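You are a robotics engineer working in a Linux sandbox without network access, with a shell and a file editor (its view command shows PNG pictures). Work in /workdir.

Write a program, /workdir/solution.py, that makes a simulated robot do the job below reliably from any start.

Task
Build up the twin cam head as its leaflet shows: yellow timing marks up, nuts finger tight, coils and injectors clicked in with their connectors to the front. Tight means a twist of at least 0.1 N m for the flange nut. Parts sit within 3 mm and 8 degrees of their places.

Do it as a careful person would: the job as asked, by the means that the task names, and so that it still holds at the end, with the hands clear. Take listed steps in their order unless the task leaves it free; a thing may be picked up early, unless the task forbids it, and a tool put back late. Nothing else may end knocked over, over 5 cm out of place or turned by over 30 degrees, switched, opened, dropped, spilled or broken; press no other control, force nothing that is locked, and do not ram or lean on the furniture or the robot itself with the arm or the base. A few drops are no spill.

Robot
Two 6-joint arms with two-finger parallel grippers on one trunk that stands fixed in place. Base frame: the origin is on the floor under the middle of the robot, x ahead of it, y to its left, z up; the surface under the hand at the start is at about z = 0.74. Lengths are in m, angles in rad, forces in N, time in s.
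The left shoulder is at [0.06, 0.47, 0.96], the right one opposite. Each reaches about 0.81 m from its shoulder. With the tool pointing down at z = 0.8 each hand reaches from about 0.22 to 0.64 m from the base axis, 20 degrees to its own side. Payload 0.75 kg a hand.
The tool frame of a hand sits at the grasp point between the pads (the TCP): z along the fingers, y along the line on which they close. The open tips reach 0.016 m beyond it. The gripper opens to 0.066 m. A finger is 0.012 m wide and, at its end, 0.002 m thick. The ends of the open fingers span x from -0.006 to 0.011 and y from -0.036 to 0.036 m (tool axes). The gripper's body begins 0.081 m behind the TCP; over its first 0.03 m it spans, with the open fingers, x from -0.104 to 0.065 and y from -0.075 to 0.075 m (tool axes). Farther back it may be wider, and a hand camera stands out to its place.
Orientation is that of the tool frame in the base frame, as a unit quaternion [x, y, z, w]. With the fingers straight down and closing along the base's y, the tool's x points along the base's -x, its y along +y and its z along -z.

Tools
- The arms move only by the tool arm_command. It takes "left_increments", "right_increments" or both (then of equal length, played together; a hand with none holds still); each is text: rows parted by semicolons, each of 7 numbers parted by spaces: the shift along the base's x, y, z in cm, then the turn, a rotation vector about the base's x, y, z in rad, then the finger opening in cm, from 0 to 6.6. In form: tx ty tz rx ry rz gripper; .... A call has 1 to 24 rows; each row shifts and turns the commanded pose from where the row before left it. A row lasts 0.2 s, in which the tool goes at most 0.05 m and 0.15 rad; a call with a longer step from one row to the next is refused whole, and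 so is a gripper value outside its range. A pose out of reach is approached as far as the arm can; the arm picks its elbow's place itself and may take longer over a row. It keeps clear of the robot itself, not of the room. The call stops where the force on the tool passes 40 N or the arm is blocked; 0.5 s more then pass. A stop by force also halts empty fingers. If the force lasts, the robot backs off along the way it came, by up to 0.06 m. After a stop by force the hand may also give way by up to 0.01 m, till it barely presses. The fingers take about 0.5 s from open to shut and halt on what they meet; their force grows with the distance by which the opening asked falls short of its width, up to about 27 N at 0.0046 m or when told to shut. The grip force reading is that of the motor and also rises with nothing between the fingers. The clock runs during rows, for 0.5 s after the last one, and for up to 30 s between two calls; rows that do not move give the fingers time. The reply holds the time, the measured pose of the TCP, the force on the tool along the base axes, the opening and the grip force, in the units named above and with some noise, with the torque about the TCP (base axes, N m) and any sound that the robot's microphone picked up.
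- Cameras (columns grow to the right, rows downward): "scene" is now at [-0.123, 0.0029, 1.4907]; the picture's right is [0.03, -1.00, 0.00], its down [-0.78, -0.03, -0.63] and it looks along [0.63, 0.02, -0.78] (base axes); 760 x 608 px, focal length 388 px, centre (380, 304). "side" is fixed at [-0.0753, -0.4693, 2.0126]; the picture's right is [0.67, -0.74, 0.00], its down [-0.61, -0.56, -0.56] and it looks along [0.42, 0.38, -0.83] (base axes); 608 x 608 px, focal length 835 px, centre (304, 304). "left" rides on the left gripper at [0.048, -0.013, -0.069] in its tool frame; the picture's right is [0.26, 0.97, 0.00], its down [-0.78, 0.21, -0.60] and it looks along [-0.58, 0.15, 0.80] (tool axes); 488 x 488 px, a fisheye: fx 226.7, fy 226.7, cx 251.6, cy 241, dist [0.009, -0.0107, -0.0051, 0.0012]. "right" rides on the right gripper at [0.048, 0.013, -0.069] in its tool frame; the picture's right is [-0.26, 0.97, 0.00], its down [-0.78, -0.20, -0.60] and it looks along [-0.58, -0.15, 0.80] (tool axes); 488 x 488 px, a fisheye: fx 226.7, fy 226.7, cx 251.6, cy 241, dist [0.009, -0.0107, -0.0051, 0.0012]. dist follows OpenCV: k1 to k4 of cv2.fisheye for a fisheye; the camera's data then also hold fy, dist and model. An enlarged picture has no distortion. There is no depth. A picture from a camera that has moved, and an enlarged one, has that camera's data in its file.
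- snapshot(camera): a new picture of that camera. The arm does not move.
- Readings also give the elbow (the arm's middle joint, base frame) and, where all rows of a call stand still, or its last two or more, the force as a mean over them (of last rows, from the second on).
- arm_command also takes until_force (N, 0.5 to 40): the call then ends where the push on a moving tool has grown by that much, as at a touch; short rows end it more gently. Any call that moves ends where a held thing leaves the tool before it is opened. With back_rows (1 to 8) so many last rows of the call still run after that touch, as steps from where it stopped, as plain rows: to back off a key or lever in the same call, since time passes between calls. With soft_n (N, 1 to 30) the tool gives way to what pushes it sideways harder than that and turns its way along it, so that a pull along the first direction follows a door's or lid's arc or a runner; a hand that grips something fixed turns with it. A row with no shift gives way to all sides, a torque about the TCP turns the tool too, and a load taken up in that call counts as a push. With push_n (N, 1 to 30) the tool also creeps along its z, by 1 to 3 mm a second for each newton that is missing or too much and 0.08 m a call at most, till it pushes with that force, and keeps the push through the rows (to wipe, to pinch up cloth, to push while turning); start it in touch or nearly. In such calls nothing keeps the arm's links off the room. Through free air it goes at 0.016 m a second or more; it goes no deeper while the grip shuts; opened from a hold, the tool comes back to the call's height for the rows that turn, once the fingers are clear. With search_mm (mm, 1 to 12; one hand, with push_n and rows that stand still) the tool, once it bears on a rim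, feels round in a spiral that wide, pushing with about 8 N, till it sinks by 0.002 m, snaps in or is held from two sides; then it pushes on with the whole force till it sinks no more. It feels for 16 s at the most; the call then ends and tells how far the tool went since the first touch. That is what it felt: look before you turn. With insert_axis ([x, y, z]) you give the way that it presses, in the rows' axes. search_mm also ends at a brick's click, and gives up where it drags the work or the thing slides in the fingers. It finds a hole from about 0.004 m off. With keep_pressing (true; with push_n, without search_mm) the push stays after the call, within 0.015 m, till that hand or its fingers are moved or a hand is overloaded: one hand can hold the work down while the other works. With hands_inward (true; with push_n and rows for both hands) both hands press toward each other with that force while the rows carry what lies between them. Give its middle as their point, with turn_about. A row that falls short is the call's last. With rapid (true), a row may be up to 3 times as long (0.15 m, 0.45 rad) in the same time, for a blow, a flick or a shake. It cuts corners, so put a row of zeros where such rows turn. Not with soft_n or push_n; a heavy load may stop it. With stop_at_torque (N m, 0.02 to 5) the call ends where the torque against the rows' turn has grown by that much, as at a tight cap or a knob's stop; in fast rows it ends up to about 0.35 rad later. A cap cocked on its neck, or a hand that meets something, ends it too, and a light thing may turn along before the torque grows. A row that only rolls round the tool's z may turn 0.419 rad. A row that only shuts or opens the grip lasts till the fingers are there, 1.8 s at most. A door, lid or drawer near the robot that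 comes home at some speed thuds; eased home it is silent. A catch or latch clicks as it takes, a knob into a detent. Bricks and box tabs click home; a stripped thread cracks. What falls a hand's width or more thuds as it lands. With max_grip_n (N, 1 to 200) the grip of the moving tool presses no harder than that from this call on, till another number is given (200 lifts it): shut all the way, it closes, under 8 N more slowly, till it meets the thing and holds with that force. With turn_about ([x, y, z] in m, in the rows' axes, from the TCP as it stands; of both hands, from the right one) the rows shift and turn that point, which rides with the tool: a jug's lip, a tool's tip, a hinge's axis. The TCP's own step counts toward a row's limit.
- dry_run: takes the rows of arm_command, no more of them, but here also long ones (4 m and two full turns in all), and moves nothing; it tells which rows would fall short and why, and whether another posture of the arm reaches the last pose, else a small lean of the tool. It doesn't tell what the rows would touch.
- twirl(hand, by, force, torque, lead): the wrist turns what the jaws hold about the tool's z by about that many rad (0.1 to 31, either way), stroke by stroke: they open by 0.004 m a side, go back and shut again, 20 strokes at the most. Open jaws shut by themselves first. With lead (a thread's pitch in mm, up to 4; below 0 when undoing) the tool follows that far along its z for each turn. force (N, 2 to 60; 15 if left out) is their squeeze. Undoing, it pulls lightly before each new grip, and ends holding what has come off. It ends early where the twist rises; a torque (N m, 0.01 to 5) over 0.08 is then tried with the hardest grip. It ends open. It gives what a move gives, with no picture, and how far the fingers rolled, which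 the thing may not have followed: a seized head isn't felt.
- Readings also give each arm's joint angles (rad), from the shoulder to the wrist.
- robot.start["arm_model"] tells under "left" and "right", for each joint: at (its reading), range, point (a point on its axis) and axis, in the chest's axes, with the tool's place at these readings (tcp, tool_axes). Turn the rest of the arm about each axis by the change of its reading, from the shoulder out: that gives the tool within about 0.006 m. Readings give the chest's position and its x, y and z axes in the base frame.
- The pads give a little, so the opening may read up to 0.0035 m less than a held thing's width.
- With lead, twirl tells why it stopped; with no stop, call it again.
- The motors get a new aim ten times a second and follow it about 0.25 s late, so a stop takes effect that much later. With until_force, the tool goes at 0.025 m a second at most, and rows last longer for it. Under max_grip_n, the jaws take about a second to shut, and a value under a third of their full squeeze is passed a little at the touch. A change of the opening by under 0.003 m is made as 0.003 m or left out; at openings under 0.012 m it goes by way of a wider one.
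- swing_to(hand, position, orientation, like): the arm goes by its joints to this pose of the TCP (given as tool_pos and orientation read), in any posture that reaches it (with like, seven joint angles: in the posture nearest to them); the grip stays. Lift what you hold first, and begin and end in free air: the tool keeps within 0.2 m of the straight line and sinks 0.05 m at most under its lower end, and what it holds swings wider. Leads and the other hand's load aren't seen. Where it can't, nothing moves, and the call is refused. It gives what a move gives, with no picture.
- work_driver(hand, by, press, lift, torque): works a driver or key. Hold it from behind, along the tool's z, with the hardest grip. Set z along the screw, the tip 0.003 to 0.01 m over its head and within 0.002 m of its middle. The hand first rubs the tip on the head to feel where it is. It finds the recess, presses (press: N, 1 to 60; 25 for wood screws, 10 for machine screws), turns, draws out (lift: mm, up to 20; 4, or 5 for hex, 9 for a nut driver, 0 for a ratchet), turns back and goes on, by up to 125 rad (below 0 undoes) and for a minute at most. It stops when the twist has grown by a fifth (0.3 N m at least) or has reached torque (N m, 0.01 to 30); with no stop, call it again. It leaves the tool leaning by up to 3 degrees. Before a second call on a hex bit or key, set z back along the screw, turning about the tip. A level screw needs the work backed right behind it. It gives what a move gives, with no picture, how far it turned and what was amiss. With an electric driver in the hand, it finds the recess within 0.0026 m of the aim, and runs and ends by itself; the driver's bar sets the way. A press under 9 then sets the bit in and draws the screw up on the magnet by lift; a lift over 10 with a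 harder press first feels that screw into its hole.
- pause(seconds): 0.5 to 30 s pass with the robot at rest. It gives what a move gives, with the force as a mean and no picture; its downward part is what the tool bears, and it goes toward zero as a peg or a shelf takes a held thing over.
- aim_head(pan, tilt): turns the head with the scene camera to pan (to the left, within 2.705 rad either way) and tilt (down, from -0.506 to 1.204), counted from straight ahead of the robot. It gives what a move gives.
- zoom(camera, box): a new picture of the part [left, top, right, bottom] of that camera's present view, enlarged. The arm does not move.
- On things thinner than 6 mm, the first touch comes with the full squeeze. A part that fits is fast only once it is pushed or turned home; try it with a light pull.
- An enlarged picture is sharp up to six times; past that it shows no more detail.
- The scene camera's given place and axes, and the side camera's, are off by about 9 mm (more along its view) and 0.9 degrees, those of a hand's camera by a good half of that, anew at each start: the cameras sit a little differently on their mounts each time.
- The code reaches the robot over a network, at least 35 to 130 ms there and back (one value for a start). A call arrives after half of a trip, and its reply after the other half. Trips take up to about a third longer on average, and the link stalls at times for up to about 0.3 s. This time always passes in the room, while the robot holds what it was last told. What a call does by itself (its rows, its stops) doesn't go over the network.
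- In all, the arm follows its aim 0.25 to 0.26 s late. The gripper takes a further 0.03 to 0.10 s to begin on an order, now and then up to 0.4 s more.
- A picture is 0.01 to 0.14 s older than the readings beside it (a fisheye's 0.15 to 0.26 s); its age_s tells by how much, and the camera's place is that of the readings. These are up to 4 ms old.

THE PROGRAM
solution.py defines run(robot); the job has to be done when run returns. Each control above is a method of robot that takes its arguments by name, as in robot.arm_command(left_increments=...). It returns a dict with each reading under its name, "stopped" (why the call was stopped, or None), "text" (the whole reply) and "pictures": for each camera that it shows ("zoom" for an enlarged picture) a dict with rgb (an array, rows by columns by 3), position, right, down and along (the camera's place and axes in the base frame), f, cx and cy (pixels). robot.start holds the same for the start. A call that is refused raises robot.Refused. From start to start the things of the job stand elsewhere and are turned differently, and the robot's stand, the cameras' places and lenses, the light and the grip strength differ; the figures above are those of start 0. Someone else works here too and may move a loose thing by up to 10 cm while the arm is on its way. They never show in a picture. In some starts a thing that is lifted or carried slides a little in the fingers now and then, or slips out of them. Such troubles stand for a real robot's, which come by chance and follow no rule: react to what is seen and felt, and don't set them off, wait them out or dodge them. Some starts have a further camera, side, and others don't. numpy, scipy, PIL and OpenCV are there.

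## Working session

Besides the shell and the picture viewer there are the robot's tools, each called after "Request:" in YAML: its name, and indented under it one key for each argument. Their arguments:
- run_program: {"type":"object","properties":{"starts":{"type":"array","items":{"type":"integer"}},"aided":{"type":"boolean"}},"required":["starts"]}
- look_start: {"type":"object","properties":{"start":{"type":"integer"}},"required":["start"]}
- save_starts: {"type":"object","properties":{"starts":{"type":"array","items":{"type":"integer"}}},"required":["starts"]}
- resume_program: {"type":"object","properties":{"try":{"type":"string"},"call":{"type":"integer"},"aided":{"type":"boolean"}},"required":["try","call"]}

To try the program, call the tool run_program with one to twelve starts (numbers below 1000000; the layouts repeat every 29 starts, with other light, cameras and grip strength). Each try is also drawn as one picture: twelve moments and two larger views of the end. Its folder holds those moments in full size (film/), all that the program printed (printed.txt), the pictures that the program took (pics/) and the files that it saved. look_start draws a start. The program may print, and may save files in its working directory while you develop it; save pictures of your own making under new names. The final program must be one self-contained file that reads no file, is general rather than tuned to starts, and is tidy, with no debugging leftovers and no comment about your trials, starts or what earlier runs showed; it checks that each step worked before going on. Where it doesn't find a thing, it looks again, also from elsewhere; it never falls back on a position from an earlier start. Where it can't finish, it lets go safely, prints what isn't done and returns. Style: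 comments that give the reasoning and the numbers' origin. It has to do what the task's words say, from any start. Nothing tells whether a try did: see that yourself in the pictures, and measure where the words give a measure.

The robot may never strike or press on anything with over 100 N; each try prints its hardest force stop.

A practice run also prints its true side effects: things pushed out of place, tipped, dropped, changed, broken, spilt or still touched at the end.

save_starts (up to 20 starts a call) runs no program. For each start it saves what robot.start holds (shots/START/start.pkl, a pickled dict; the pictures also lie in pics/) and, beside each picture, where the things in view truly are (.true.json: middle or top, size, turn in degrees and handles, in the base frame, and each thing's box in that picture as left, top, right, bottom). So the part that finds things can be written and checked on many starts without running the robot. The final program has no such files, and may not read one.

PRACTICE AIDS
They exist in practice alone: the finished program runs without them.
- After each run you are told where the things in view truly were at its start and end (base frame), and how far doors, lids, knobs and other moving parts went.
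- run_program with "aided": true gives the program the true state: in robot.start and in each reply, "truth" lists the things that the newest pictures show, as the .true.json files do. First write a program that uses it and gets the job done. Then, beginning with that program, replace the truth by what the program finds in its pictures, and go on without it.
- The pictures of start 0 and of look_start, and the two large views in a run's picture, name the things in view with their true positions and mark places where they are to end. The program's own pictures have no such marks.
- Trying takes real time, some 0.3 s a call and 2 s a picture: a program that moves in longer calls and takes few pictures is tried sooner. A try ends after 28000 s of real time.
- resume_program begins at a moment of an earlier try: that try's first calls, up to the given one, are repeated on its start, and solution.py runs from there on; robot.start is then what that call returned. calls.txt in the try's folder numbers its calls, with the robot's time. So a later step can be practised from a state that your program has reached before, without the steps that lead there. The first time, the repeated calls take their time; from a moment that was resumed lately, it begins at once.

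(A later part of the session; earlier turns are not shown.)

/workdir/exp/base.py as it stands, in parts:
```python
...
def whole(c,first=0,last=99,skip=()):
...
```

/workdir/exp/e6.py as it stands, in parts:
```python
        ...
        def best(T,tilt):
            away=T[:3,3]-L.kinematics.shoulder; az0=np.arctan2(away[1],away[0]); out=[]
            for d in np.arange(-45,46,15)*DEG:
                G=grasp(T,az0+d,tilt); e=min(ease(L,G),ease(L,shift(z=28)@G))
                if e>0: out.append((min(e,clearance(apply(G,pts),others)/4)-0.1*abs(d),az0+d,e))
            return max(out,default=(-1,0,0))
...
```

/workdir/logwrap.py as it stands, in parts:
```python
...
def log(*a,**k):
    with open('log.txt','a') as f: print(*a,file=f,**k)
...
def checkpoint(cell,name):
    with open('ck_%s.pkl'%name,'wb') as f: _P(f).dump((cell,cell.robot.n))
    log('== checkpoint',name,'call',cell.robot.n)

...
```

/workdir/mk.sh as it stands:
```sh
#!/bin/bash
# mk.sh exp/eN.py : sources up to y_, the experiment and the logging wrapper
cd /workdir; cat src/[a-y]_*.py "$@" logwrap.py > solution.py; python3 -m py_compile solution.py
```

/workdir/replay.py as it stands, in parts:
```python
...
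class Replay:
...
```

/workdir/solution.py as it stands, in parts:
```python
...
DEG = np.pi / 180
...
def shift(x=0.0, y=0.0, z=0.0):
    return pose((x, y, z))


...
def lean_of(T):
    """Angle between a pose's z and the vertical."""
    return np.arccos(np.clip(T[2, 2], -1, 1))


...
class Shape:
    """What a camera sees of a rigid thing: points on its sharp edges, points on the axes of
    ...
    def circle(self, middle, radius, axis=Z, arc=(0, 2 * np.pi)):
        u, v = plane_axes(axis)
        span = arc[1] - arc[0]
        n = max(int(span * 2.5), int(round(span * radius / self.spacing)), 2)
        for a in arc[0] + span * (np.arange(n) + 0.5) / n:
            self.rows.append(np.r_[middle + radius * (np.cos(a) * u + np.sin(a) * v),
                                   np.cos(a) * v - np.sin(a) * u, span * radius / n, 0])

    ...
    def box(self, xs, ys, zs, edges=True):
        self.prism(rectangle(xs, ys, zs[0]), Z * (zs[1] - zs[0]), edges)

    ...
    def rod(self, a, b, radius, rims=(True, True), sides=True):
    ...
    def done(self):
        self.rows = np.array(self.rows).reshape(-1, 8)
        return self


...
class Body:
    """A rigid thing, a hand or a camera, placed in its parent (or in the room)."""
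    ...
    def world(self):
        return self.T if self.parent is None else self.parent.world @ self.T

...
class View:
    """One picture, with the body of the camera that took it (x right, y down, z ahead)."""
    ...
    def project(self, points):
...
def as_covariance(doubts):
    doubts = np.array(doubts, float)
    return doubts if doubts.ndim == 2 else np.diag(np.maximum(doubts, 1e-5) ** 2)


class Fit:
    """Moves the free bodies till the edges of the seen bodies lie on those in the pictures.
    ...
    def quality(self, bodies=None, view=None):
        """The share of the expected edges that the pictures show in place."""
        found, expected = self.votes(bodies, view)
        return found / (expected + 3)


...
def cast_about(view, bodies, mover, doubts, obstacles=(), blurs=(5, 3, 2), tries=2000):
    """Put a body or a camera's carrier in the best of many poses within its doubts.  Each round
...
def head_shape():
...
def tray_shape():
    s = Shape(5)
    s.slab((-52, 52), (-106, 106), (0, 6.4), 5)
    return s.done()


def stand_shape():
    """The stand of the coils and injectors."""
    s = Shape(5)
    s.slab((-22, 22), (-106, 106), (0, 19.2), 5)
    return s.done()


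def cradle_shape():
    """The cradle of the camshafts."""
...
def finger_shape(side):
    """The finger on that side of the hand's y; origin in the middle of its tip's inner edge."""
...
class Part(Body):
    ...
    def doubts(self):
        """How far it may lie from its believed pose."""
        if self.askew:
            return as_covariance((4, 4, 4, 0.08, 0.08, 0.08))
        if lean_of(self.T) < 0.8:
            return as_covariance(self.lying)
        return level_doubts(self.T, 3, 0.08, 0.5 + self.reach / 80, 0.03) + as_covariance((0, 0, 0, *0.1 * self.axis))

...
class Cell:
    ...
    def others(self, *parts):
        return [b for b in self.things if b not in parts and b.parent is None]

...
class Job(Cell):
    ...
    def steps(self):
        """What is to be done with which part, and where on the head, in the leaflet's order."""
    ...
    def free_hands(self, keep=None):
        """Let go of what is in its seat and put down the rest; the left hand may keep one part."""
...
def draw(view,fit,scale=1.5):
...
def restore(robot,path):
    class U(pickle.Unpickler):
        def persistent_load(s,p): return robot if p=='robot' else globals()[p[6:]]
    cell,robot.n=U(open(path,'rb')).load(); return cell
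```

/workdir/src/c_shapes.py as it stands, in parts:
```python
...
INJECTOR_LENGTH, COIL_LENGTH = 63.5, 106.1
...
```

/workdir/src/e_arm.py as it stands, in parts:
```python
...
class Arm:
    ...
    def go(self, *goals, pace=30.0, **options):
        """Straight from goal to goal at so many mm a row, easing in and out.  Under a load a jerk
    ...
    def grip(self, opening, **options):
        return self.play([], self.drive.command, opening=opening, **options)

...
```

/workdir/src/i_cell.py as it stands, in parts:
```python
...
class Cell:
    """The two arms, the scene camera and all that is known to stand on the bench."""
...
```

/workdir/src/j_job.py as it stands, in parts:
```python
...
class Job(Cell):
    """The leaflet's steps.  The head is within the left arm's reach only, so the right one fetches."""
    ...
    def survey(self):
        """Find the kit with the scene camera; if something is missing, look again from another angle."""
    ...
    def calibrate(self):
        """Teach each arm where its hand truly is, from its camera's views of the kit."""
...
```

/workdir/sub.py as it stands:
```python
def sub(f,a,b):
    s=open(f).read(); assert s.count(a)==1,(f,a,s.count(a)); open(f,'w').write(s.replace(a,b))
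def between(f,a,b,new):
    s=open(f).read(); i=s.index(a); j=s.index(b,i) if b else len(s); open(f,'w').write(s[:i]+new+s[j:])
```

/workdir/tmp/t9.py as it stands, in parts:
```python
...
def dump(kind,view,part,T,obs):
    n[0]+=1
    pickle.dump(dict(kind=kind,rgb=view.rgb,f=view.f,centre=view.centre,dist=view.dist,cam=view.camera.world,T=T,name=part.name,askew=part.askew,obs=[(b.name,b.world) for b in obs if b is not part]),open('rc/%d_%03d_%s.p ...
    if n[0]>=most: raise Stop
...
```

View /workdir/tmp/m.jpg

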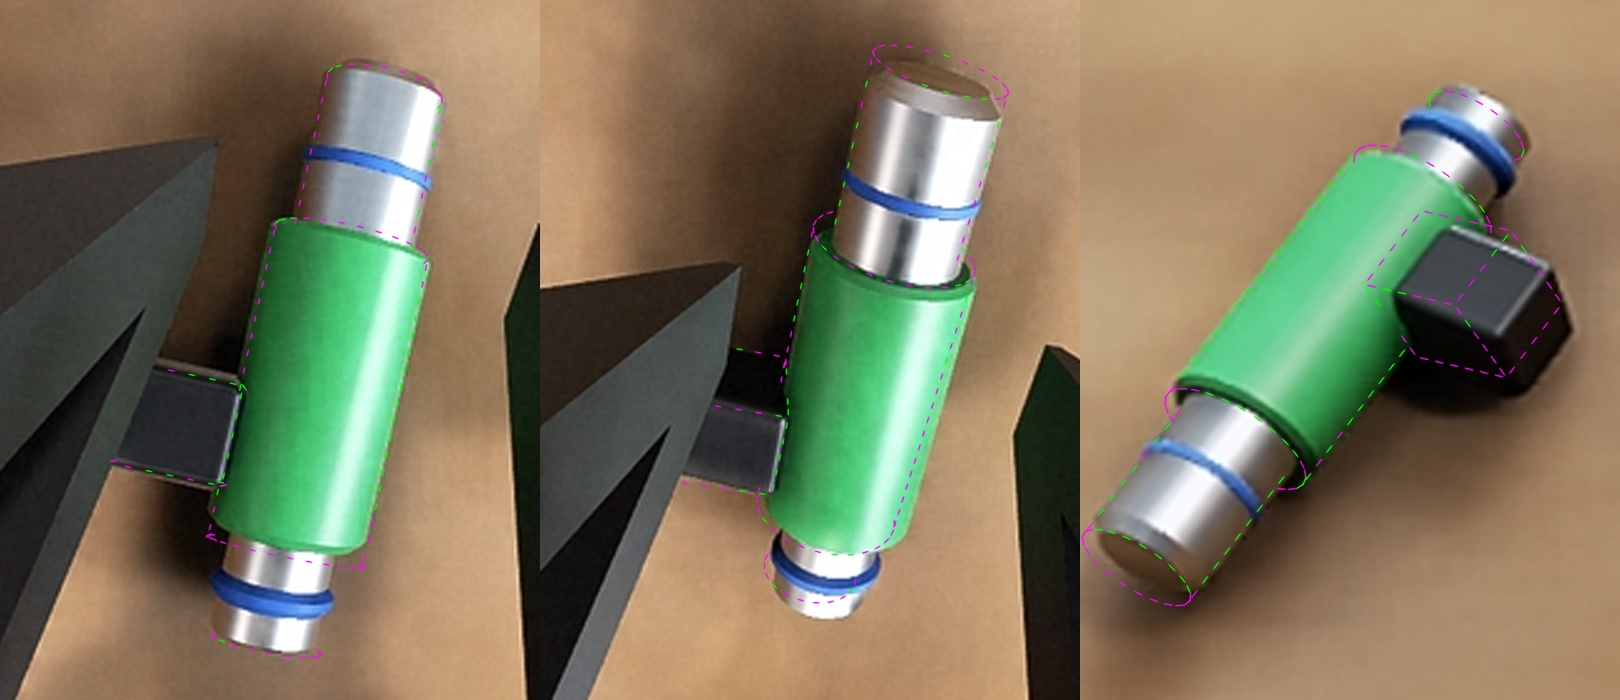

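```bash
cd /workdir && mkdir -p tmp/iv && cat > tmp/t11.py <<'EOF'
import sys,os,pickle; sys.path.insert(0,'/workdir'); sys.path.insert(0,'/workdir/old'); os.chdir('/workdir/tmp')
import solution_053 as S; from replay import Replay
import numpy as np
S.log=lambda *a,**k:None; S.note=lambda **k:None
class Stop(Exception): pass
n=[0]; KEY=['']
def show(fit,tag):
    if tag not in('injector','coil'): return
    v=fit.edges[-1].view; b=[e.body for e in fit.edges if e.body.name==tag and e.body in fit.free][0]; c=S.CELL[0]; n[0]+=1
    obs=[(o.name,o.world) for o in c.left.fingers+c.others(b) if np.linalg.norm(o.world[:3,3]-b.centre)<200]
    pickle.dump(dict(kind='look',rgb=v.rgb,f=v.f,centre=v.centre,dist=v.dist,cam=v.camera.world,T=b.world,name=tag,askew=False,held=bool(b.parent),obs=obs),open('iv/%s_%s_%d.pkl'%(tag,KEY[0],n[0]),'wb'))
    if n[0]==3: raise Stop
S.show=show
for st in map(int,sys.argv[1:]):
  for k in (16,18):
    run='053_start%d'%st; r=Replay(run); r.strict=False; c=S.restore(r,'/workdir/runs/%s/ck_s%02d.pkl'%(run,k-1)); S.CELL[0]=c; n[0]=0; KEY[0]=str(st)
    step,part,seat=c.steps()[k]
    try: c.free_hands(); step(part,seat)
    except (Stop,S.Trouble,AssertionError) as e: pass
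EOF
(python3 tmp/t11.py 6 31 32 & python3 tmp/t11.py 36 38 39; wait); ls tmp/iv | wc -l
cat > tmp/t12.py <<'EOF'
import sys,glob,os,pickle,time; sys.path.insert(0,'/workdir'); os.chdir('/workdir/tmp')
import solution as S; from solution import *
S.log=lambda *a,**k:None
K={c.name:c for c in (Tappet,Camshaft,Bridge,Nut,Injector,Coil)}
sh={'head':head_shape(),'tray':tray_shape(),'stand':stand_shape(),'cradle':cradle_shape()}|{n:c.shape for n,c in K.items()}
def load(p):
    d=pickle.load(open(p,'rb')); v=View(dict(rgb=d['rgb'],f=d['f'],cx=d['centre'][0],cy=d['centre'][1],dist=d['dist'],model='fisheye' if d['dist'] is not None else ''),Body('cam',d['cam']))
    part=K[d['name']](d['T']); part.askew=d['askew']; fs=iter((-1,1)); obs=[Body(n,T,sh[n] if n in sh else finger_shape(next(fs))) for n,T in d['obs']]
    return v,part,[o for o in obs if np.linalg.norm(o.T[:3,3]-part.centre)<130],d
P0=dict(rt=5.6,ra=7.0,a0=-5.8,a1=-3.3,b1=-11.2,b0=-45.0,rb=8.7,cb=0.6,rp=6.6,c0=-54.7,c1=-52.7,L=63.5,cp=1.0,kx=-21,ky=6.5,k0=-26.9,k1=-16.2)
def shape(p):
    g=type('g',(),p); s=Shape(2)
    s.rod(-10*Z,0*Z,g.rt,rims=(False,True),sides=False)
    s.rod(g.a0*Z,g.a1*Z,g.ra,sides=False)
    s.rod(g.b0*Z,g.b1*Z,g.rb-g.cb,sides=False); s.rod((g.b0+0.7)*Z,(g.b1-0.7)*Z,g.rb,rims=(False,False))
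    s.box((g.kx,-8),(-g.ky,g.ky),(g.k0,g.k1))
    s.rod((g.cp-g.L)*Z,g.b0*Z,g.rp,rims=(False,False)); s.rod(-g.L*Z,(g.cp-g.L)*Z,g.rp-g.cp,rims=(True,False),sides=False)
    for z in (g.c0,g.c1): s.circle(z*Z,g.rp+0.1)
    return s.done()
def score(f):
    e=f.edges[0]; return np.sum(e.share*np.minimum(e.strength/0.4,1)*np.exp(-0.5*(e.offset/0.9)**2))/e.share.sum()
def sheet(cs,name):
    ims=[]
    for v,part,obs,_ in cs:
        f=Fit([v],[part],{},obs,(1,)); s=400/np.ptp(v.project(part.centre+np.outer((-part.reach,part.reach),v.camera.world[:3,0]))[:,0]); s=min(s,7); im=draw(v,f,s); c=(v.project(part.centre)*s).astype(int)
        ims.append(np.pad(im,((400,400),(400,400),(0,0)))[c[1]+160:c[1]+640,c[0]+210:c[0]+590])
    ims+=[ims[0]*0]*(-len(ims)%5); cv2.imwrite(name,np.vstack([np.hstack(ims[i:i+5]) for i in range(0,len(ims),5)])[...,::-1])
if __name__=='__main__':
    fs=[glob.glob('rc/8_%03d_*'%k)[0] for k in (18,22,23,30,31,32,44,45,58,59,60,62,64,65)]+sorted(glob.glob('iv/inj*_[12].pkl'))
    cs=[load(f) for f in fs]; p=dict(P0)
    def refit(wide):
        s=shape(p); out=[]
        for v,part,obs,d in cs:
            part.shape=s; db=as_covariance(part.gripped) if d.get('held') else part.doubts(); best=(-1,)
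            T0=part.T
            for dz in ((0,-2,2,-4,4) if wide and 'held' not in d else (0,)):
                part.T=T0@shift(z=dz)
                if wide: cast_about(v,[part],part,db*0.3,obs,blurs=(3,2),tries=600)
                f=Fit([v],[part],{part:db},obs,(4,3,2,1.5,1,1) if wide else (1.5,1),{part:T0}); best=max(best,(score(f),part.T,f.quality()),key=lambda b:b[0])
            part.T=best[1]; out.append(best)
        return out
    def total(q):
        s=shape(q); t=0
        for v,part,obs,d in cs: part.shape=s; t+=score(Fit([v],[part],{},obs,(1,)))
        return t/len(cs)
    for rnd,step in enumerate((0.5,0.4,0.3,0.2,0.15,0.1)):
        o=refit(rnd in(0,2)); cur=total(p); print(rnd,'%.3f'%cur,np.array([b[2] for b in o]))
        for k in p:
            for sg in (1,-1):
                while (t:=total(p|{k:p[k]+sg*step}))>cur+1e-4: p[k]+=sg*step; cur=t
    print({k:round(v,2) for k,v in p.items()}); o=refit(False); print(np.array([b[2] for b in o])); print([round(lean_of(c[1].T)/DEG) for c in cs]); sheet(cs[:8]+cs[14:16],'m.jpg')
EOF
time python3 tmp/t12.py
```

```text
36
0 0.626 [0.68 0.68 0.7  0.49 0.51 0.61 0.64 0.59 0.41 0.55 0.51 0.37 0.46 0.61 0.78 0.71 0.83 0.61 0.74 0.66 0.75 0.64 0.75 0.64 0.83 0.75]
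1 0.638 [0.69 0.7  0.74 0.53 0.47 0.66 0.67 0.57 0.38 0.62 0.53 0.35 0.48 0.65 0.74 0.73 0.84 0.64 0.74 0.68 0.75 0.65 0.72 0.65 0.83 0.76]
2 0.656 [0.74 0.7  0.75 0.55 0.5  0.59 0.69 0.59 0.46 0.66 0.63 0.4  0.64 0.61 0.75 0.74 0.85 0.65 0.74 0.71 0.76 0.64 0.72 0.65 0.83 0.74]
3 0.667 [0.75 0.73 0.75 0.57 0.5  0.62 0.69 0.61 0.5  0.68 0.66 0.41 0.62 0.61 0.82 0.75 0.83 0.66 0.79 0.73 0.77 0.63 0.75 0.61 0.83 0.76]
4 0.678 [0.77 0.77 0.76 0.6  0.51 0.64 0.69 0.64 0.52 0.67 0.67 0.43 0.57 0.66 0.86 0.79 0.84 0.68 0.81 0.77 0.78 0.66 0.76 0.62 0.81 0.77]
5 0.688 [0.79 0.79 0.78 0.69 0.49 0.64 0.69 0.66 0.54 0.68 0.61 0.44 0.55 0.65 0.86 0.81 0.85 0.69 0.84 0.8  0.79 0.71 0.79 0.63 0.81 0.77]
{'rt': 5.9, 'ra': 6.7, 'a0': -6.4, 'a1': -3.4, 'b1': -11.4, 'b0': -45.8, 'rb': 8.85, 'cb': 0.95, 'rp': 6.7, 'c0': -54.2, 'c1': -52.7, 'L': 63.5, 'cp': 1.3, 'kx': -21, 'ky': 6.5, 'k0': -26.9, 'k1': -16.1}
[0.8  0.83 0.79 0.73 0.47 0.65 0.69 0.68 0.52 0.69 0.66 0.46 0.55 0.68 0.86 0.82 0.85 0.67 0.84 0.79 0.79 0.69 0.79 0.63 0.81 0.78]
[88, 85, 89, 89, 90, 91, 87, 91, 90, 88, 92, 88, 98, 92, 3, 1, 2, 1, 2, 1, 2, 2, 2, 2, 1, 2]
real	0m29.213s
user	0m27.545s
sys	0m1.547s
```

View /workdir/tmp/m.jpg

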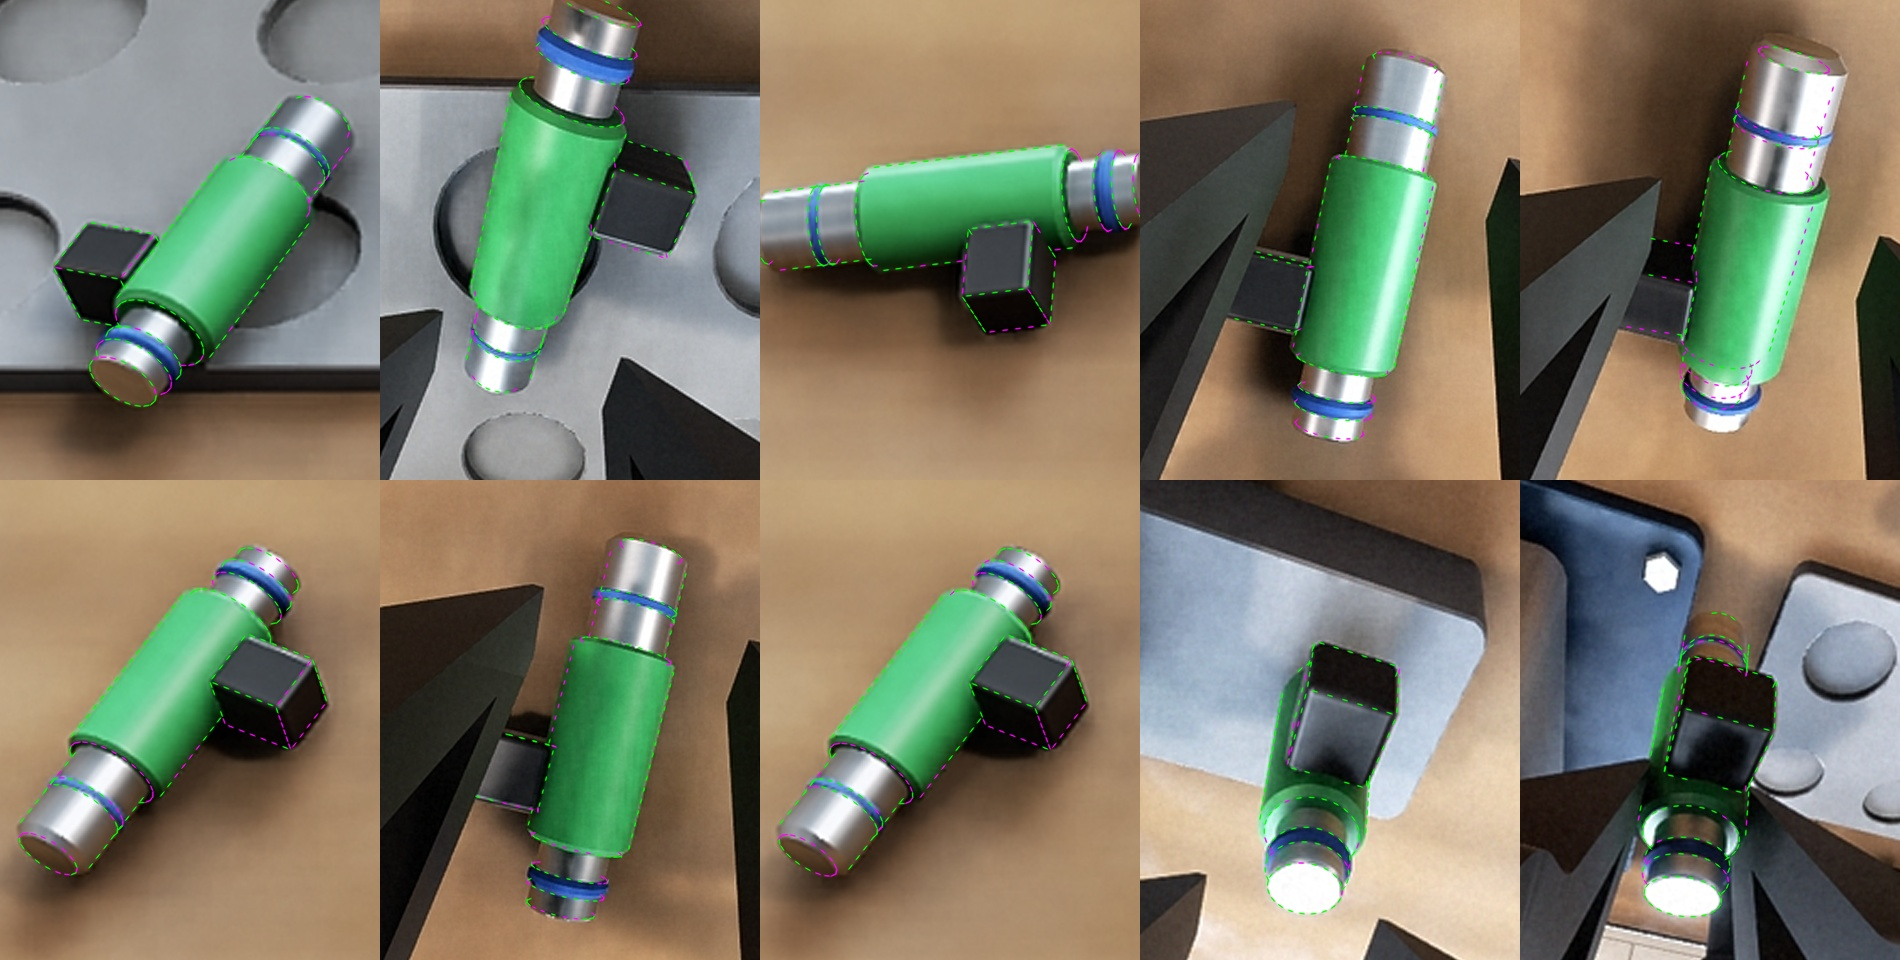

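```bash
cd /workdir && python3 - <<'EOF'
import sys; sys.path.insert(0,'/workdir')
from sub import *
between('src/c_shapes.py','    s.rod(-10 * Z, 0 * Z, 6, rims','    return s.done()\n\n\ndef coil_shape','''    s.rod(-10 * Z, 0 * Z, 5.9, rims=(False, True), sides=False)
    s.rod(-6.4 * Z, -3.4 * Z, 6.7, sides=False)                     # upper sealing ring
    s.rod(-45.1 * Z, -12.1 * Z, 8.85, rims=(False, False))          # the body, and its chamfered ends
    s.rod(-45.8 * Z, -11.4 * Z, 7.9, sides=False)
    s.box((-21, -8), (-6.5, 6.5), (-26.9, -16.1))
    s.rod(-62.2 * Z, -45.8 * Z, 6.7, rims=(False, False))           # the nozzle, and its tip
    s.rod(-INJECTOR_LENGTH * Z, -62.2 * Z, 5.4, rims=(True, False), sides=False)
    for z in (-54.2, -52.7):                                        # lower sealing ring
        s.circle(z * Z, 6.8)
''')
EOF
cat > exp/drops2.py <<'EOF'
RND=np.random.default_rng(); _pick=Cell.pick
def _p(self,arm,part,grasp):
    _pick(self,arm,part,grasp)
    if arm.held and not getattr(part,'drops',0):
        part.drops=1; T=shift(z=RND.uniform(0,25))@arm.hand.T
        if RND.random()<0.5: T=shift(*(RND.uniform(0.1,1)*np.array((-150,-150,0))),)@shift(z=RND.uniform(20,60))@T
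        arm.go(T,pace=10,free=False); log('DROP',part.name,'call',self.robot.n); checkpoint(self,'drop%d'%self.robot.n)
        arm.grip(arm.width+RND.uniform(3,6)); arm.grip(0)
        log('did not drop')
Cell.pick=_p
def experiment(robot):
    c=Job(robot); c.survey(); c.calibrate(); checkpoint(c,'cal'); whole(c,16,19)
EOF
./mk.sh exp/base.py exp/drops2.py
```

```text
(no output)
```

Request:
run_program:
  starts: [0,1,2,3,4,5]
  aided: true

```text
start 0: the program ran to its end; ended at 675 s after 474 calls; force stops 0; side effects: none; picture: runs/054_start0/film.png
truly, at the start (base frame, m): bucket tappet middle [0.525, 0.325, 0.755], turned -90.0 degrees; bucket tappet middle [0.525, 0.377, 0.755], turned -90.0 degrees; bucket tappet middle [0.525, 0.429, 0.755], turned -90.0 degrees; bucket tappet middle [0.525, 0.481, 0.755], turned -90.0 degrees; bucket tappet middle [0.581, 0.325, 0.755], turned -90.0 degrees; bucket tappet middle [0.581, 0.377, 0.755], turned -90.0 degrees; bucket tappet middle [0.581, 0.429, 0.755], turned -90.0 degrees; bucket tappet middle [0.581, 0.481, 0.755], turned -90.0 degrees; blue banded camshaft middle [0.619, -0.18, 0.773], turned -90.0 degrees; red banded camshaft middle [0.683, -0.18, 0.773], turned -90.0 degrees; bearing bridge middle [0.46, -0.064, 0.749], turned -8.0 degrees; bearing bridge middle [0.545, -0.1, 0.749], turned 2.0 degrees; flange nut middle [0.435, -0.249, 0.746], turned -79.0 degrees; flange nut middle [0.452, -0.297, 0.746], turned -50.0 degrees; flange nut middle [0.5, -0.233, 0.746], turned -56.0 degrees; flange nut middle [0.385, -0.308, 0.746], turned -127.0 degrees
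truly, at the end (base frame, m): bucket tappet middle [0.525, 0.325, 0.755], turned -90.0 degrees; bucket tappet middle [0.525, 0.377, 0.755], turned -90.0 degrees; bucket tappet middle [0.525, 0.429, 0.755], turned -90.0 degrees; bucket tappet middle [0.525, 0.481, 0.755], turned -90.0 degrees; bucket tappet middle [0.581, 0.325, 0.755], turned -90.0 degrees; bucket tappet middle [0.581, 0.377, 0.755], turned -90.0 degrees; bucket tappet middle [0.58, 0.429, 0.755], turned -90.0 degrees; bucket tappet middle [0.581, 0.481, 0.755], turned -90.0 degrees; blue banded camshaft middle [0.619, -0.18, 0.773], turned -90.0 degrees; red banded camshaft middle [0.683, -0.18, 0.773], turned -90.0 degrees; bearing bridge middle [0.46, -0.064, 0.749], turned -8.0 degrees; bearing bridge middle [0.545, -0.1, 0.749], turned 2.0 degrees; flange nut middle [0.435, -0.249, 0.746], turned -79.0 degrees; flange nut middle [0.452, -0.297, 0.746], turned -50.0 degrees; flange nut middle [0.5, -0.233, 0.746], turned -56.0 degrees; flange nut middle [0.385, -0.308, 0.746], turned -127.0 degrees
Setback: the injector slipped out of the fingers.
Setback: the injector is nowhere to be seen.
Setback: the injector is not where it was.
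Setback: the injector is not where it was.
Setback: the injector is nowhere to be seen.
Setback: no hand can get at the injector.
Setback: the injector is not where it was.
Setback: the injector is nowhere to be seen.
Setback: the injector is nowhere to be seen.
Setback: the injector is nowhere to be seen.
FAILED 16 the injector could not be fitted
Setback: the injector slipped out of the fingers.
Setback: the injector is nowhere to be seen.
Setback: the injector is nowhere to be seen.
Setback: the injector is nowhere to be seen.
Setback: the injector is nowhere to be seen.
Setback: no hand can get at the injector.
Setback: the injector is not where it was.
Setback: the injector is nowhere to be seen.
Setback: the injector is nowhere to be seen.
Setback: the injector is nowhere to be seen.
FAILED 17 the injector could not be fitted
NOT DONE [16, 17]

start 1: the program ran to its end; ended at 669 s after 476 calls; force stops 0; side effects: none; picture: runs/054_start1/film.png
truly, at the start (base frame, m): bucket tappet middle [0.525, 0.325, 0.755], turned -90.0 degrees; bucket tappet middle [0.525, 0.377, 0.755], turned -90.0 degrees; bucket tappet middle [0.525, 0.429, 0.755], turned -90.0 degrees; bucket tappet middle [0.525, 0.481, 0.755], turned -90.0 degrees; bucket tappet middle [0.581, 0.325, 0.755], turned -90.0 degrees; bucket tappet middle [0.581, 0.377, 0.755], turned -90.0 degrees; bucket tappet middle [0.581, 0.429, 0.755], turned -90.0 degrees; bucket tappet middle [0.581, 0.481, 0.755], turned -90.0 degrees; blue banded camshaft middle [0.619, -0.18, 0.773], turned -90.0 degrees; red banded camshaft middle [0.683, -0.18, 0.773], turned -90.0 degrees; bearing bridge middle [0.557, -0.137, 0.749], turned 0.0 degrees; bearing bridge middle [0.431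, -0.155, 0.749], turned -35.0 degrees; flange nut middle [0.543, -0.244, 0.746], turned -82.0 degrees; flange nut middle [0.621, -0.342, 0.746], turned -93.0 degrees; flange nut middle [0.541, -0.296, 0.746], turned -99.0 degrees; flange nut middle [0.37, -0.285, 0.746], turned -67.0 degrees
truly, at the end (base frame, m): bucket tappet middle [0.525, 0.325, 0.755], turned -90.0 degrees; bucket tappet middle [0.525, 0.377, 0.755], turned -90.0 degrees; bucket tappet middle [0.525, 0.429, 0.755], turned -90.0 degrees; bucket tappet middle [0.525, 0.481, 0.755], turned -90.0 degrees; bucket tappet middle [0.581, 0.325, 0.755], turned -90.0 degrees; bucket tappet middle [0.581, 0.377, 0.755], turned -90.0 degrees; bucket tappet middle [0.581, 0.429, 0.755], turned -90.0 degrees; bucket tappet middle [0.581, 0.481, 0.755], turned -90.0 degrees; blue banded camshaft middle [0.619, -0.18, 0.773], turned -90.0 degrees; red banded camshaft middle [0.683, -0.18, 0.773], turned -90.0 degrees; bearing bridge middle [0.557, -0.137, 0.749], turned 0.0 degrees; bearing bridge middle [0.431, -0.155, 0.749], turned -35.0 degrees; flange nut middle [0.543, -0.244, 0.746], turned -82.0 degrees; flange nut middle [0.621, -0.342, 0.746], turned -93.0 degrees; flange nut middle [0.541, -0.296, 0.746], turned -99.0 degrees; flange nut middle [0.37, -0.285, 0.746], turned -67.0 degrees
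Setback: the injector slipped out of the fingers.
Setback: the left arm does not reach [528. 349. 794.].
Setback: no hand can get at the injector.
Setback: no hand can get at the injector.
Setback: the injector is nowhere to be seen.
Setback: the injector is nowhere to be seen.
Setback: the injector is nowhere to be seen.
Setback: no hand can get at the injector.
Setback: no hand can get at the injector.
Setback: the injector is nowhere to be seen.
FAILED 16 the injector could not be fitted
Setback: the injector slipped out of the fingers.
Setback: no hand can get at the injector.
Setback: the injector is nowhere to be seen.
Setback: the injector is nowhere to be seen.
Setback: the injector is nowhere to be seen.
Setback: the injector is nowhere to be seen.
Setback: the injector is nowhere to be seen.
Setback: the injector is nowhere to be seen.
Setback: the injector is nowhere to be seen.
Setback: the injector is nowhere to be seen.
FAILED 17 the injector could not be fitted
NOT DONE [16, 17]

start 2: the program ran to its end; ended at 1270 s after 849 calls; force stops 0; side effects: none; picture: runs/054_start2/film.png
truly, at the start (base frame, m): bucket tappet middle [0.525, 0.325, 0.755], turned -90.0 degrees; bucket tappet middle [0.525, 0.377, 0.755], turned -90.0 degrees; bucket tappet middle [0.525, 0.429, 0.755], turned -90.0 degrees; bucket tappet middle [0.525, 0.481, 0.755], turned -90.0 degrees; bucket tappet middle [0.581, 0.325, 0.755], turned -90.0 degrees; bucket tappet middle [0.581, 0.377, 0.755], turned -90.0 degrees; bucket tappet middle [0.581, 0.429, 0.755], turned -90.0 degrees; bucket tappet middle [0.581, 0.481, 0.755], turned -90.0 degrees; blue banded camshaft middle [0.619, -0.18, 0.773], turned -90.0 degrees; red banded camshaft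 middle [0.683, -0.18, 0.773], turned -90.0 degrees; bearing bridge middle [0.434, -0.126, 0.749], turned 26.0 degrees; bearing bridge middle [0.553, -0.13, 0.749], turned 7.0 degrees; flange nut middle [0.509, -0.202, 0.746], turned -104.0 degrees; flange nut middle [0.456, -0.238, 0.746], turned -116.0 degrees; flange nut middle [0.411, -0.247, 0.746], turned -116.0 degrees; flange nut middle [0.391, -0.3, 0.746], turned -60.0 degrees
truly, at the end (base frame, m): bucket tappet middle [0.525, 0.325, 0.755], turned -90.0 degrees; bucket tappet middle [0.525, 0.377, 0.755], turned -90.0 degrees; bucket tappet middle [0.525, 0.429, 0.755], turned -90.0 degrees; bucket tappet middle [0.525, 0.481, 0.755], turned -90.0 degrees; bucket tappet middle [0.581, 0.325, 0.755], turned -90.0 degrees; bucket tappet middle [0.581, 0.377, 0.755], turned -90.0 degrees; bucket tappet middle [0.58, 0.428, 0.755], turned -90.0 degrees; bucket tappet middle [0.581, 0.482, 0.755], turned -90.0 degrees; blue banded camshaft middle [0.619, -0.18, 0.773], turned -90.0 degrees; red banded camshaft middle [0.683, -0.18, 0.773], turned -90.0 degrees; bearing bridge middle [0.434, -0.126, 0.749], turned 26.0 degrees; bearing bridge middle [0.553, -0.13, 0.749], turned 7.0 degrees; flange nut middle [0.456, -0.238, 0.746], turned -116.0 degrees; flange nut middle [0.411, -0.247, 0.746], turned -116.0 degrees; flange nut middle [0.391, -0.3, 0.746], turned -60.0 degrees; ignition coil middle [0.649, 0.325, 0.796], turned -90.0 degrees
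Setback: the injector slipped out of the fingers.
Setback: the injector is nowhere to be seen.
Setback: the injector is nowhere to be seen.
Setback: the injector is nowhere to be seen.
Setback: the injector is nowhere to be seen.
Setback: the injector is nowhere to be seen.
Setback: the injector is not where it was.
Setback: the injector is nowhere to be seen.
Setback: the injector is nowhere to be seen.
Setback: the injector is not where it was.
FAILED 16 the injector could not be fitted
Setback: the injector slipped out of the fingers.
Setback: the left arm does not reach [583. 474. 821.].
Setback: the injector is not where it was.
Setback: the left arm does not reach [577. 477. 821.].
Setback: the injector is nowhere to be seen.
Setback: the injector is nowhere to be seen.
Setback: the injector is not where it was.
Setback: the left arm does not reach [612. 482. 796.].
Setback: no hand can get at the injector.
Setback: the injector does not go in.
FAILED 17 the injector could not be fitted
Setback: the injector does not go in.
NOT DONE [16, 17]

start 3: the program ran to its end; ended at 730 s after 468 calls; force stops 7, the hardest at 48 N; side effects: none; picture: runs/054_start3/film.png
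truly, at the start (base frame, m): bucket tappet middle [0.525, 0.325, 0.755], turned -90.0 degrees; bucket tappet middle [0.525, 0.377, 0.755], turned -90.0 degrees; bucket tappet middle [0.525, 0.429, 0.755], turned -90.0 degrees; bucket tappet middle [0.525, 0.481, 0.755], turned -90.0 degrees; bucket tappet middle [0.581, 0.325, 0.755], turned -90.0 degrees; bucket tappet middle [0.581, 0.377, 0.755], turned -90.0 degrees; bucket tappet middle [0.581, 0.429, 0.755], turned -90.0 degrees; bucket tappet middle [0.581, 0.481, 0.755], turned -90.0 degrees; blue banded camshaft middle [0.619, -0.18, 0.773], turned -90.0 degrees; red banded camshaft middle [0.683, -0.18, 0.773], turned -90.0 degrees; bearing bridge middle [0.425, -0.143, 0.749], turned 4.0 degrees; bearing bridge middle [0.485, -0.119, 0.749], turned 3.0 degrees; flange nut middle [0.562, -0.177, 0.746], turned -108.0 degrees; flange nut middle [0.56, -0.288, 0.746], turned -100.0 degrees; flange nut middle [0.471, -0.276, 0.746], turned -98.0 degrees; flange nut middle [0.495, -0.321, 0.746], turned -88.0 degrees
truly, at the end (base frame, m): bucket tappet middle [0.525, 0.325, 0.755], turned -90.0 degrees; bucket tappet middle [0.525, 0.377, 0.755], turned -90.0 degrees; bucket tappet middle [0.525, 0.429, 0.755], turned -90.0 degrees; bucket tappet middle [0.525, 0.481, 0.755], turned -90.0 degrees; bucket tappet middle [0.581, 0.325, 0.755], turned -90.0 degrees; bucket tappet middle [0.58, 0.376, 0.755], turned -89.0 degrees; bucket tappet middle [0.58, 0.429, 0.755], turned -88.0 degrees; bucket tappet middle [0.581, 0.481, 0.755], turned -90.0 degrees; blue banded camshaft middle [0.619, -0.18, 0.773], turned -90.0 degrees; red banded camshaft middle [0.683, -0.18, 0.773], turned -90.0 degrees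; bearing bridge middle [0.425, -0.143, 0.749], turned 4.0 degrees; bearing bridge middle [0.485, -0.119, 0.749], turned 3.0 degrees; flange nut middle [0.562, -0.177, 0.746], turned -108.0 degrees; flange nut middle [0.56, -0.288, 0.746], turned -100.0 degrees; flange nut middle [0.471, -0.276, 0.746], turned -98.0 degrees; flange nut middle [0.495, -0.321, 0.746], turned -88.0 degrees
Setback: the injector slipped out of the fingers.
Setback: the left arm was stopped on its way.
Setback: the injector is nowhere to be seen.
Setback: the injector is nowhere to be seen.
Setback: the injector is nowhere to be seen.
Setback: the injector is nowhere to be seen.
Setback: the injector is nowhere to be seen.
Setback: the injector is nowhere to be seen.
Setback: the injector is nowhere to be seen.
Setback: the injector is nowhere to be seen.
FAILED 16 the injector could not be fitted
Setback: the injector slipped out of the fingers.
Setback: no hand can get at the injector.
Setback: the left arm was stopped on its way.
Setback: the left arm was stopped on its way.
Setback: the injector is nowhere to be seen.
Setback: the left arm was stopped on its way.
Setback: the left arm was stopped on its way.
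Setback: the left arm was stopped on its way.
Setback: the left arm was stopped on its way.
Setback: the injector is not where it was.
FAILED 17 the injector could not be fitted
NOT DONE [16, 17]

start 4: the program ran to its end; ended at 789 s after 539 calls; force stops 0; side effects: none; picture: runs/054_start4/film.png
truly, at the start (base frame, m): bucket tappet middle [0.525, 0.325, 0.755], turned -90.0 degrees; bucket tappet middle [0.525, 0.377, 0.755], turned -90.0 degrees; bucket tappet middle [0.525, 0.429, 0.755], turned -90.0 degrees; bucket tappet middle [0.525, 0.481, 0.755], turned -90.0 degrees; bucket tappet middle [0.581, 0.325, 0.755], turned -90.0 degrees; bucket tappet middle [0.581, 0.377, 0.755], turned -90.0 degrees; bucket tappet middle [0.581, 0.429, 0.755], turned -90.0 degrees; bucket tappet middle [0.581, 0.481, 0.755], turned -90.0 degrees; blue banded camshaft middle [0.619, -0.18, 0.773], turned -90.0 degrees; red banded camshaft middle [0.683, -0.18, 0.773], turned -90.0 degrees; bearing bridge middle [0.447, -0.023, 0.749], turned -8.0 degrees; bearing bridge middle [0.55, -0.105, 0.749], turned 0.0 degrees; flange nut middle [0.454, -0.212, 0.746], turned -63.0 degrees; flange nut middle [0.563, -0.345, 0.746], turned -70.0 degrees; flange nut middle [0.47, -0.273, 0.746], turned -112.0 degrees; flange nut middle [0.561, -0.29, 0.746], turned -56.0 degrees
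truly, at the end (base frame, m): bucket tappet middle [0.525, 0.325, 0.755], turned -90.0 degrees; bucket tappet middle [0.525, 0.377, 0.755], turned -90.0 degrees; bucket tappet middle [0.525, 0.429, 0.755], turned -90.0 degrees; bucket tappet middle [0.525, 0.481, 0.755], turned -90.0 degrees; bucket tappet middle [0.581, 0.325, 0.755], turned -90.0 degrees; bucket tappet middle [0.58, 0.377, 0.755], turned -90.0 degrees; bucket tappet middle [0.581, 0.429, 0.755], turned -90.0 degrees; bucket tappet middle [0.581, 0.481, 0.755], turned -90.0 degrees; blue banded camshaft middle [0.619, -0.18, 0.773], turned -90.0 degrees; red banded camshaft middle [0.683, -0.18, 0.773], turned -90.0 degrees; bearing bridge middle [0.447, -0.023, 0.749], turned -8.0 degrees; bearing bridge middle [0.55, -0.105, 0.749], turned 0.0 degrees; flange nut middle [0.454, -0.212, 0.746], turned -63.0 degrees; flange nut middle [0.563, -0.345, 0.746], turned -70.0 degrees; flange nut middle [0.47, -0.273, 0.746], turned -112.0 degrees; flange nut middle [0.561, -0.29, 0.746], turned -56.0 degrees
Setback: the injector slipped out of the fingers.
Setback: the injector is nowhere to be seen.
Setback: the injector is nowhere to be seen.
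Setback: the injector is not where it was.
Setback: the injector is not where it was.
Setback: the injector is not where it was.
Setback: no hand can get at the injector.
Setback: the injector is not where it was.
Setback: the injector is not where it was.
Setback: no hand can get at the injector.
FAILED 16 the injector could not be fitted
Setback: the injector slipped out of the fingers.
Setback: the injector is not where it was.
Setback: the injector is not where it was.
Setback: the injector is not where it was.
Setback: the injector is nowhere to be seen.
Setback: the injector is nowhere to be seen.
Setback: the injector is not where it was.
Setback: the injector is nowhere to be seen.
Setback: the injector is not where it was.
Setback: the injector is not where it was.
FAILED 17 the injector could not be fitted
NOT DONE [16, 17]

start 5: the program ran to its end; ended at 1395 s after 980 calls; force stops 4, the hardest at 40 N; side effects: none; picture: runs/054_start5/film.png
truly, at the start (base frame, m): bucket tappet middle [0.525, 0.325, 0.755], turned -90.0 degrees; bucket tappet middle [0.525, 0.377, 0.755], turned -90.0 degrees; bucket tappet middle [0.525, 0.429, 0.755], turned -90.0 degrees; bucket tappet middle [0.525, 0.481, 0.755], turned -90.0 degrees; bucket tappet middle [0.581, 0.325, 0.755], turned -90.0 degrees; bucket tappet middle [0.581, 0.377, 0.755], turned -90.0 degrees; bucket tappet middle [0.581, 0.429, 0.755], turned -90.0 degrees; bucket tappet middle [0.581, 0.481, 0.755], turned -90.0 degrees; blue banded camshaft middle [0.619, -0.18, 0.773], turned -90.0 degrees; red banded camshaft middle [0.683, -0.18, 0.773], turned -90.0 degrees; bearing bridge middle [0.45, -0.068, 0.749], turned 0.0 degrees; bearing bridge middle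 [0.516, -0.11, 0.749], turned -16.0 degrees; flange nut middle [0.553, -0.219, 0.746], turned -112.0 degrees; flange nut middle [0.507, -0.339, 0.746], turned -104.0 degrees; flange nut middle [0.41, -0.129, 0.746], turned -71.0 degrees; flange nut middle [0.501, -0.219, 0.746], turned -52.0 degrees
truly, at the end (base frame, m): bucket tappet middle [0.526, 0.325, 0.755], turned -90.0 degrees; bucket tappet middle [0.525, 0.377, 0.755], turned -90.0 degrees; bucket tappet middle [0.525, 0.429, 0.755], turned -90.0 degrees; bucket tappet middle [0.525, 0.481, 0.755], turned -90.0 degrees; bucket tappet middle [0.581, 0.325, 0.755], turned -90.0 degrees; bucket tappet middle [0.581, 0.377, 0.755], turned -90.0 degrees; bucket tappet middle [0.58, 0.429, 0.755], turned -93.0 degrees; bucket tappet middle [0.581, 0.481, 0.755], turned -90.0 degrees; blue banded camshaft middle [0.619, -0.18, 0.773], turned -90.0 degrees; red banded camshaft middle [0.683, -0.18, 0.773], turned -90.0 degrees; bearing bridge middle [0.45, -0.068, 0.749], turned 0.0 degrees; bearing bridge middle [0.516, -0.11, 0.749], turned -16.0 degrees; flange nut middle [0.553, -0.219, 0.746], turned -112.0 degrees; flange nut middle [0.507, -0.339, 0.746], turned -104.0 degrees; flange nut middle [0.41, -0.129, 0.746], turned -71.0 degrees; flange nut middle [0.501, -0.219, 0.746], turned -52.0 degrees
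Setback: the injector slipped out of the fingers.
Setback: the fingers do not get to the injector.
Setback: no hand can get at the injector.
Setback: no hand can get at the injector.
Setback: the injector is not where it was.
Setback: the injector is not where it was.
Setback: the injector is not where it was.
Setback: no hand can get at the injector.
Setback: the injector is not where it was.
Setback: the injector is not where it was.
FAILED 16 the injector could not be fitted
Setback: the injector slipped out of the fingers.
Setback: the injector is not where it was.
Setback: the injector is not where it was.
Setback: the injector is not where it was.
Setback: the injector is not where it was.
Setback: the injector is not where it was.
Setback: the injector is not where it was.
Setback: the injector is not where it was.
Setback: the injector does not go in.
Setback: the left arm does not reach [488. 288. 826.].
FAILED 17 the injector could not be fitted
NOT DONE [16, 17]
```

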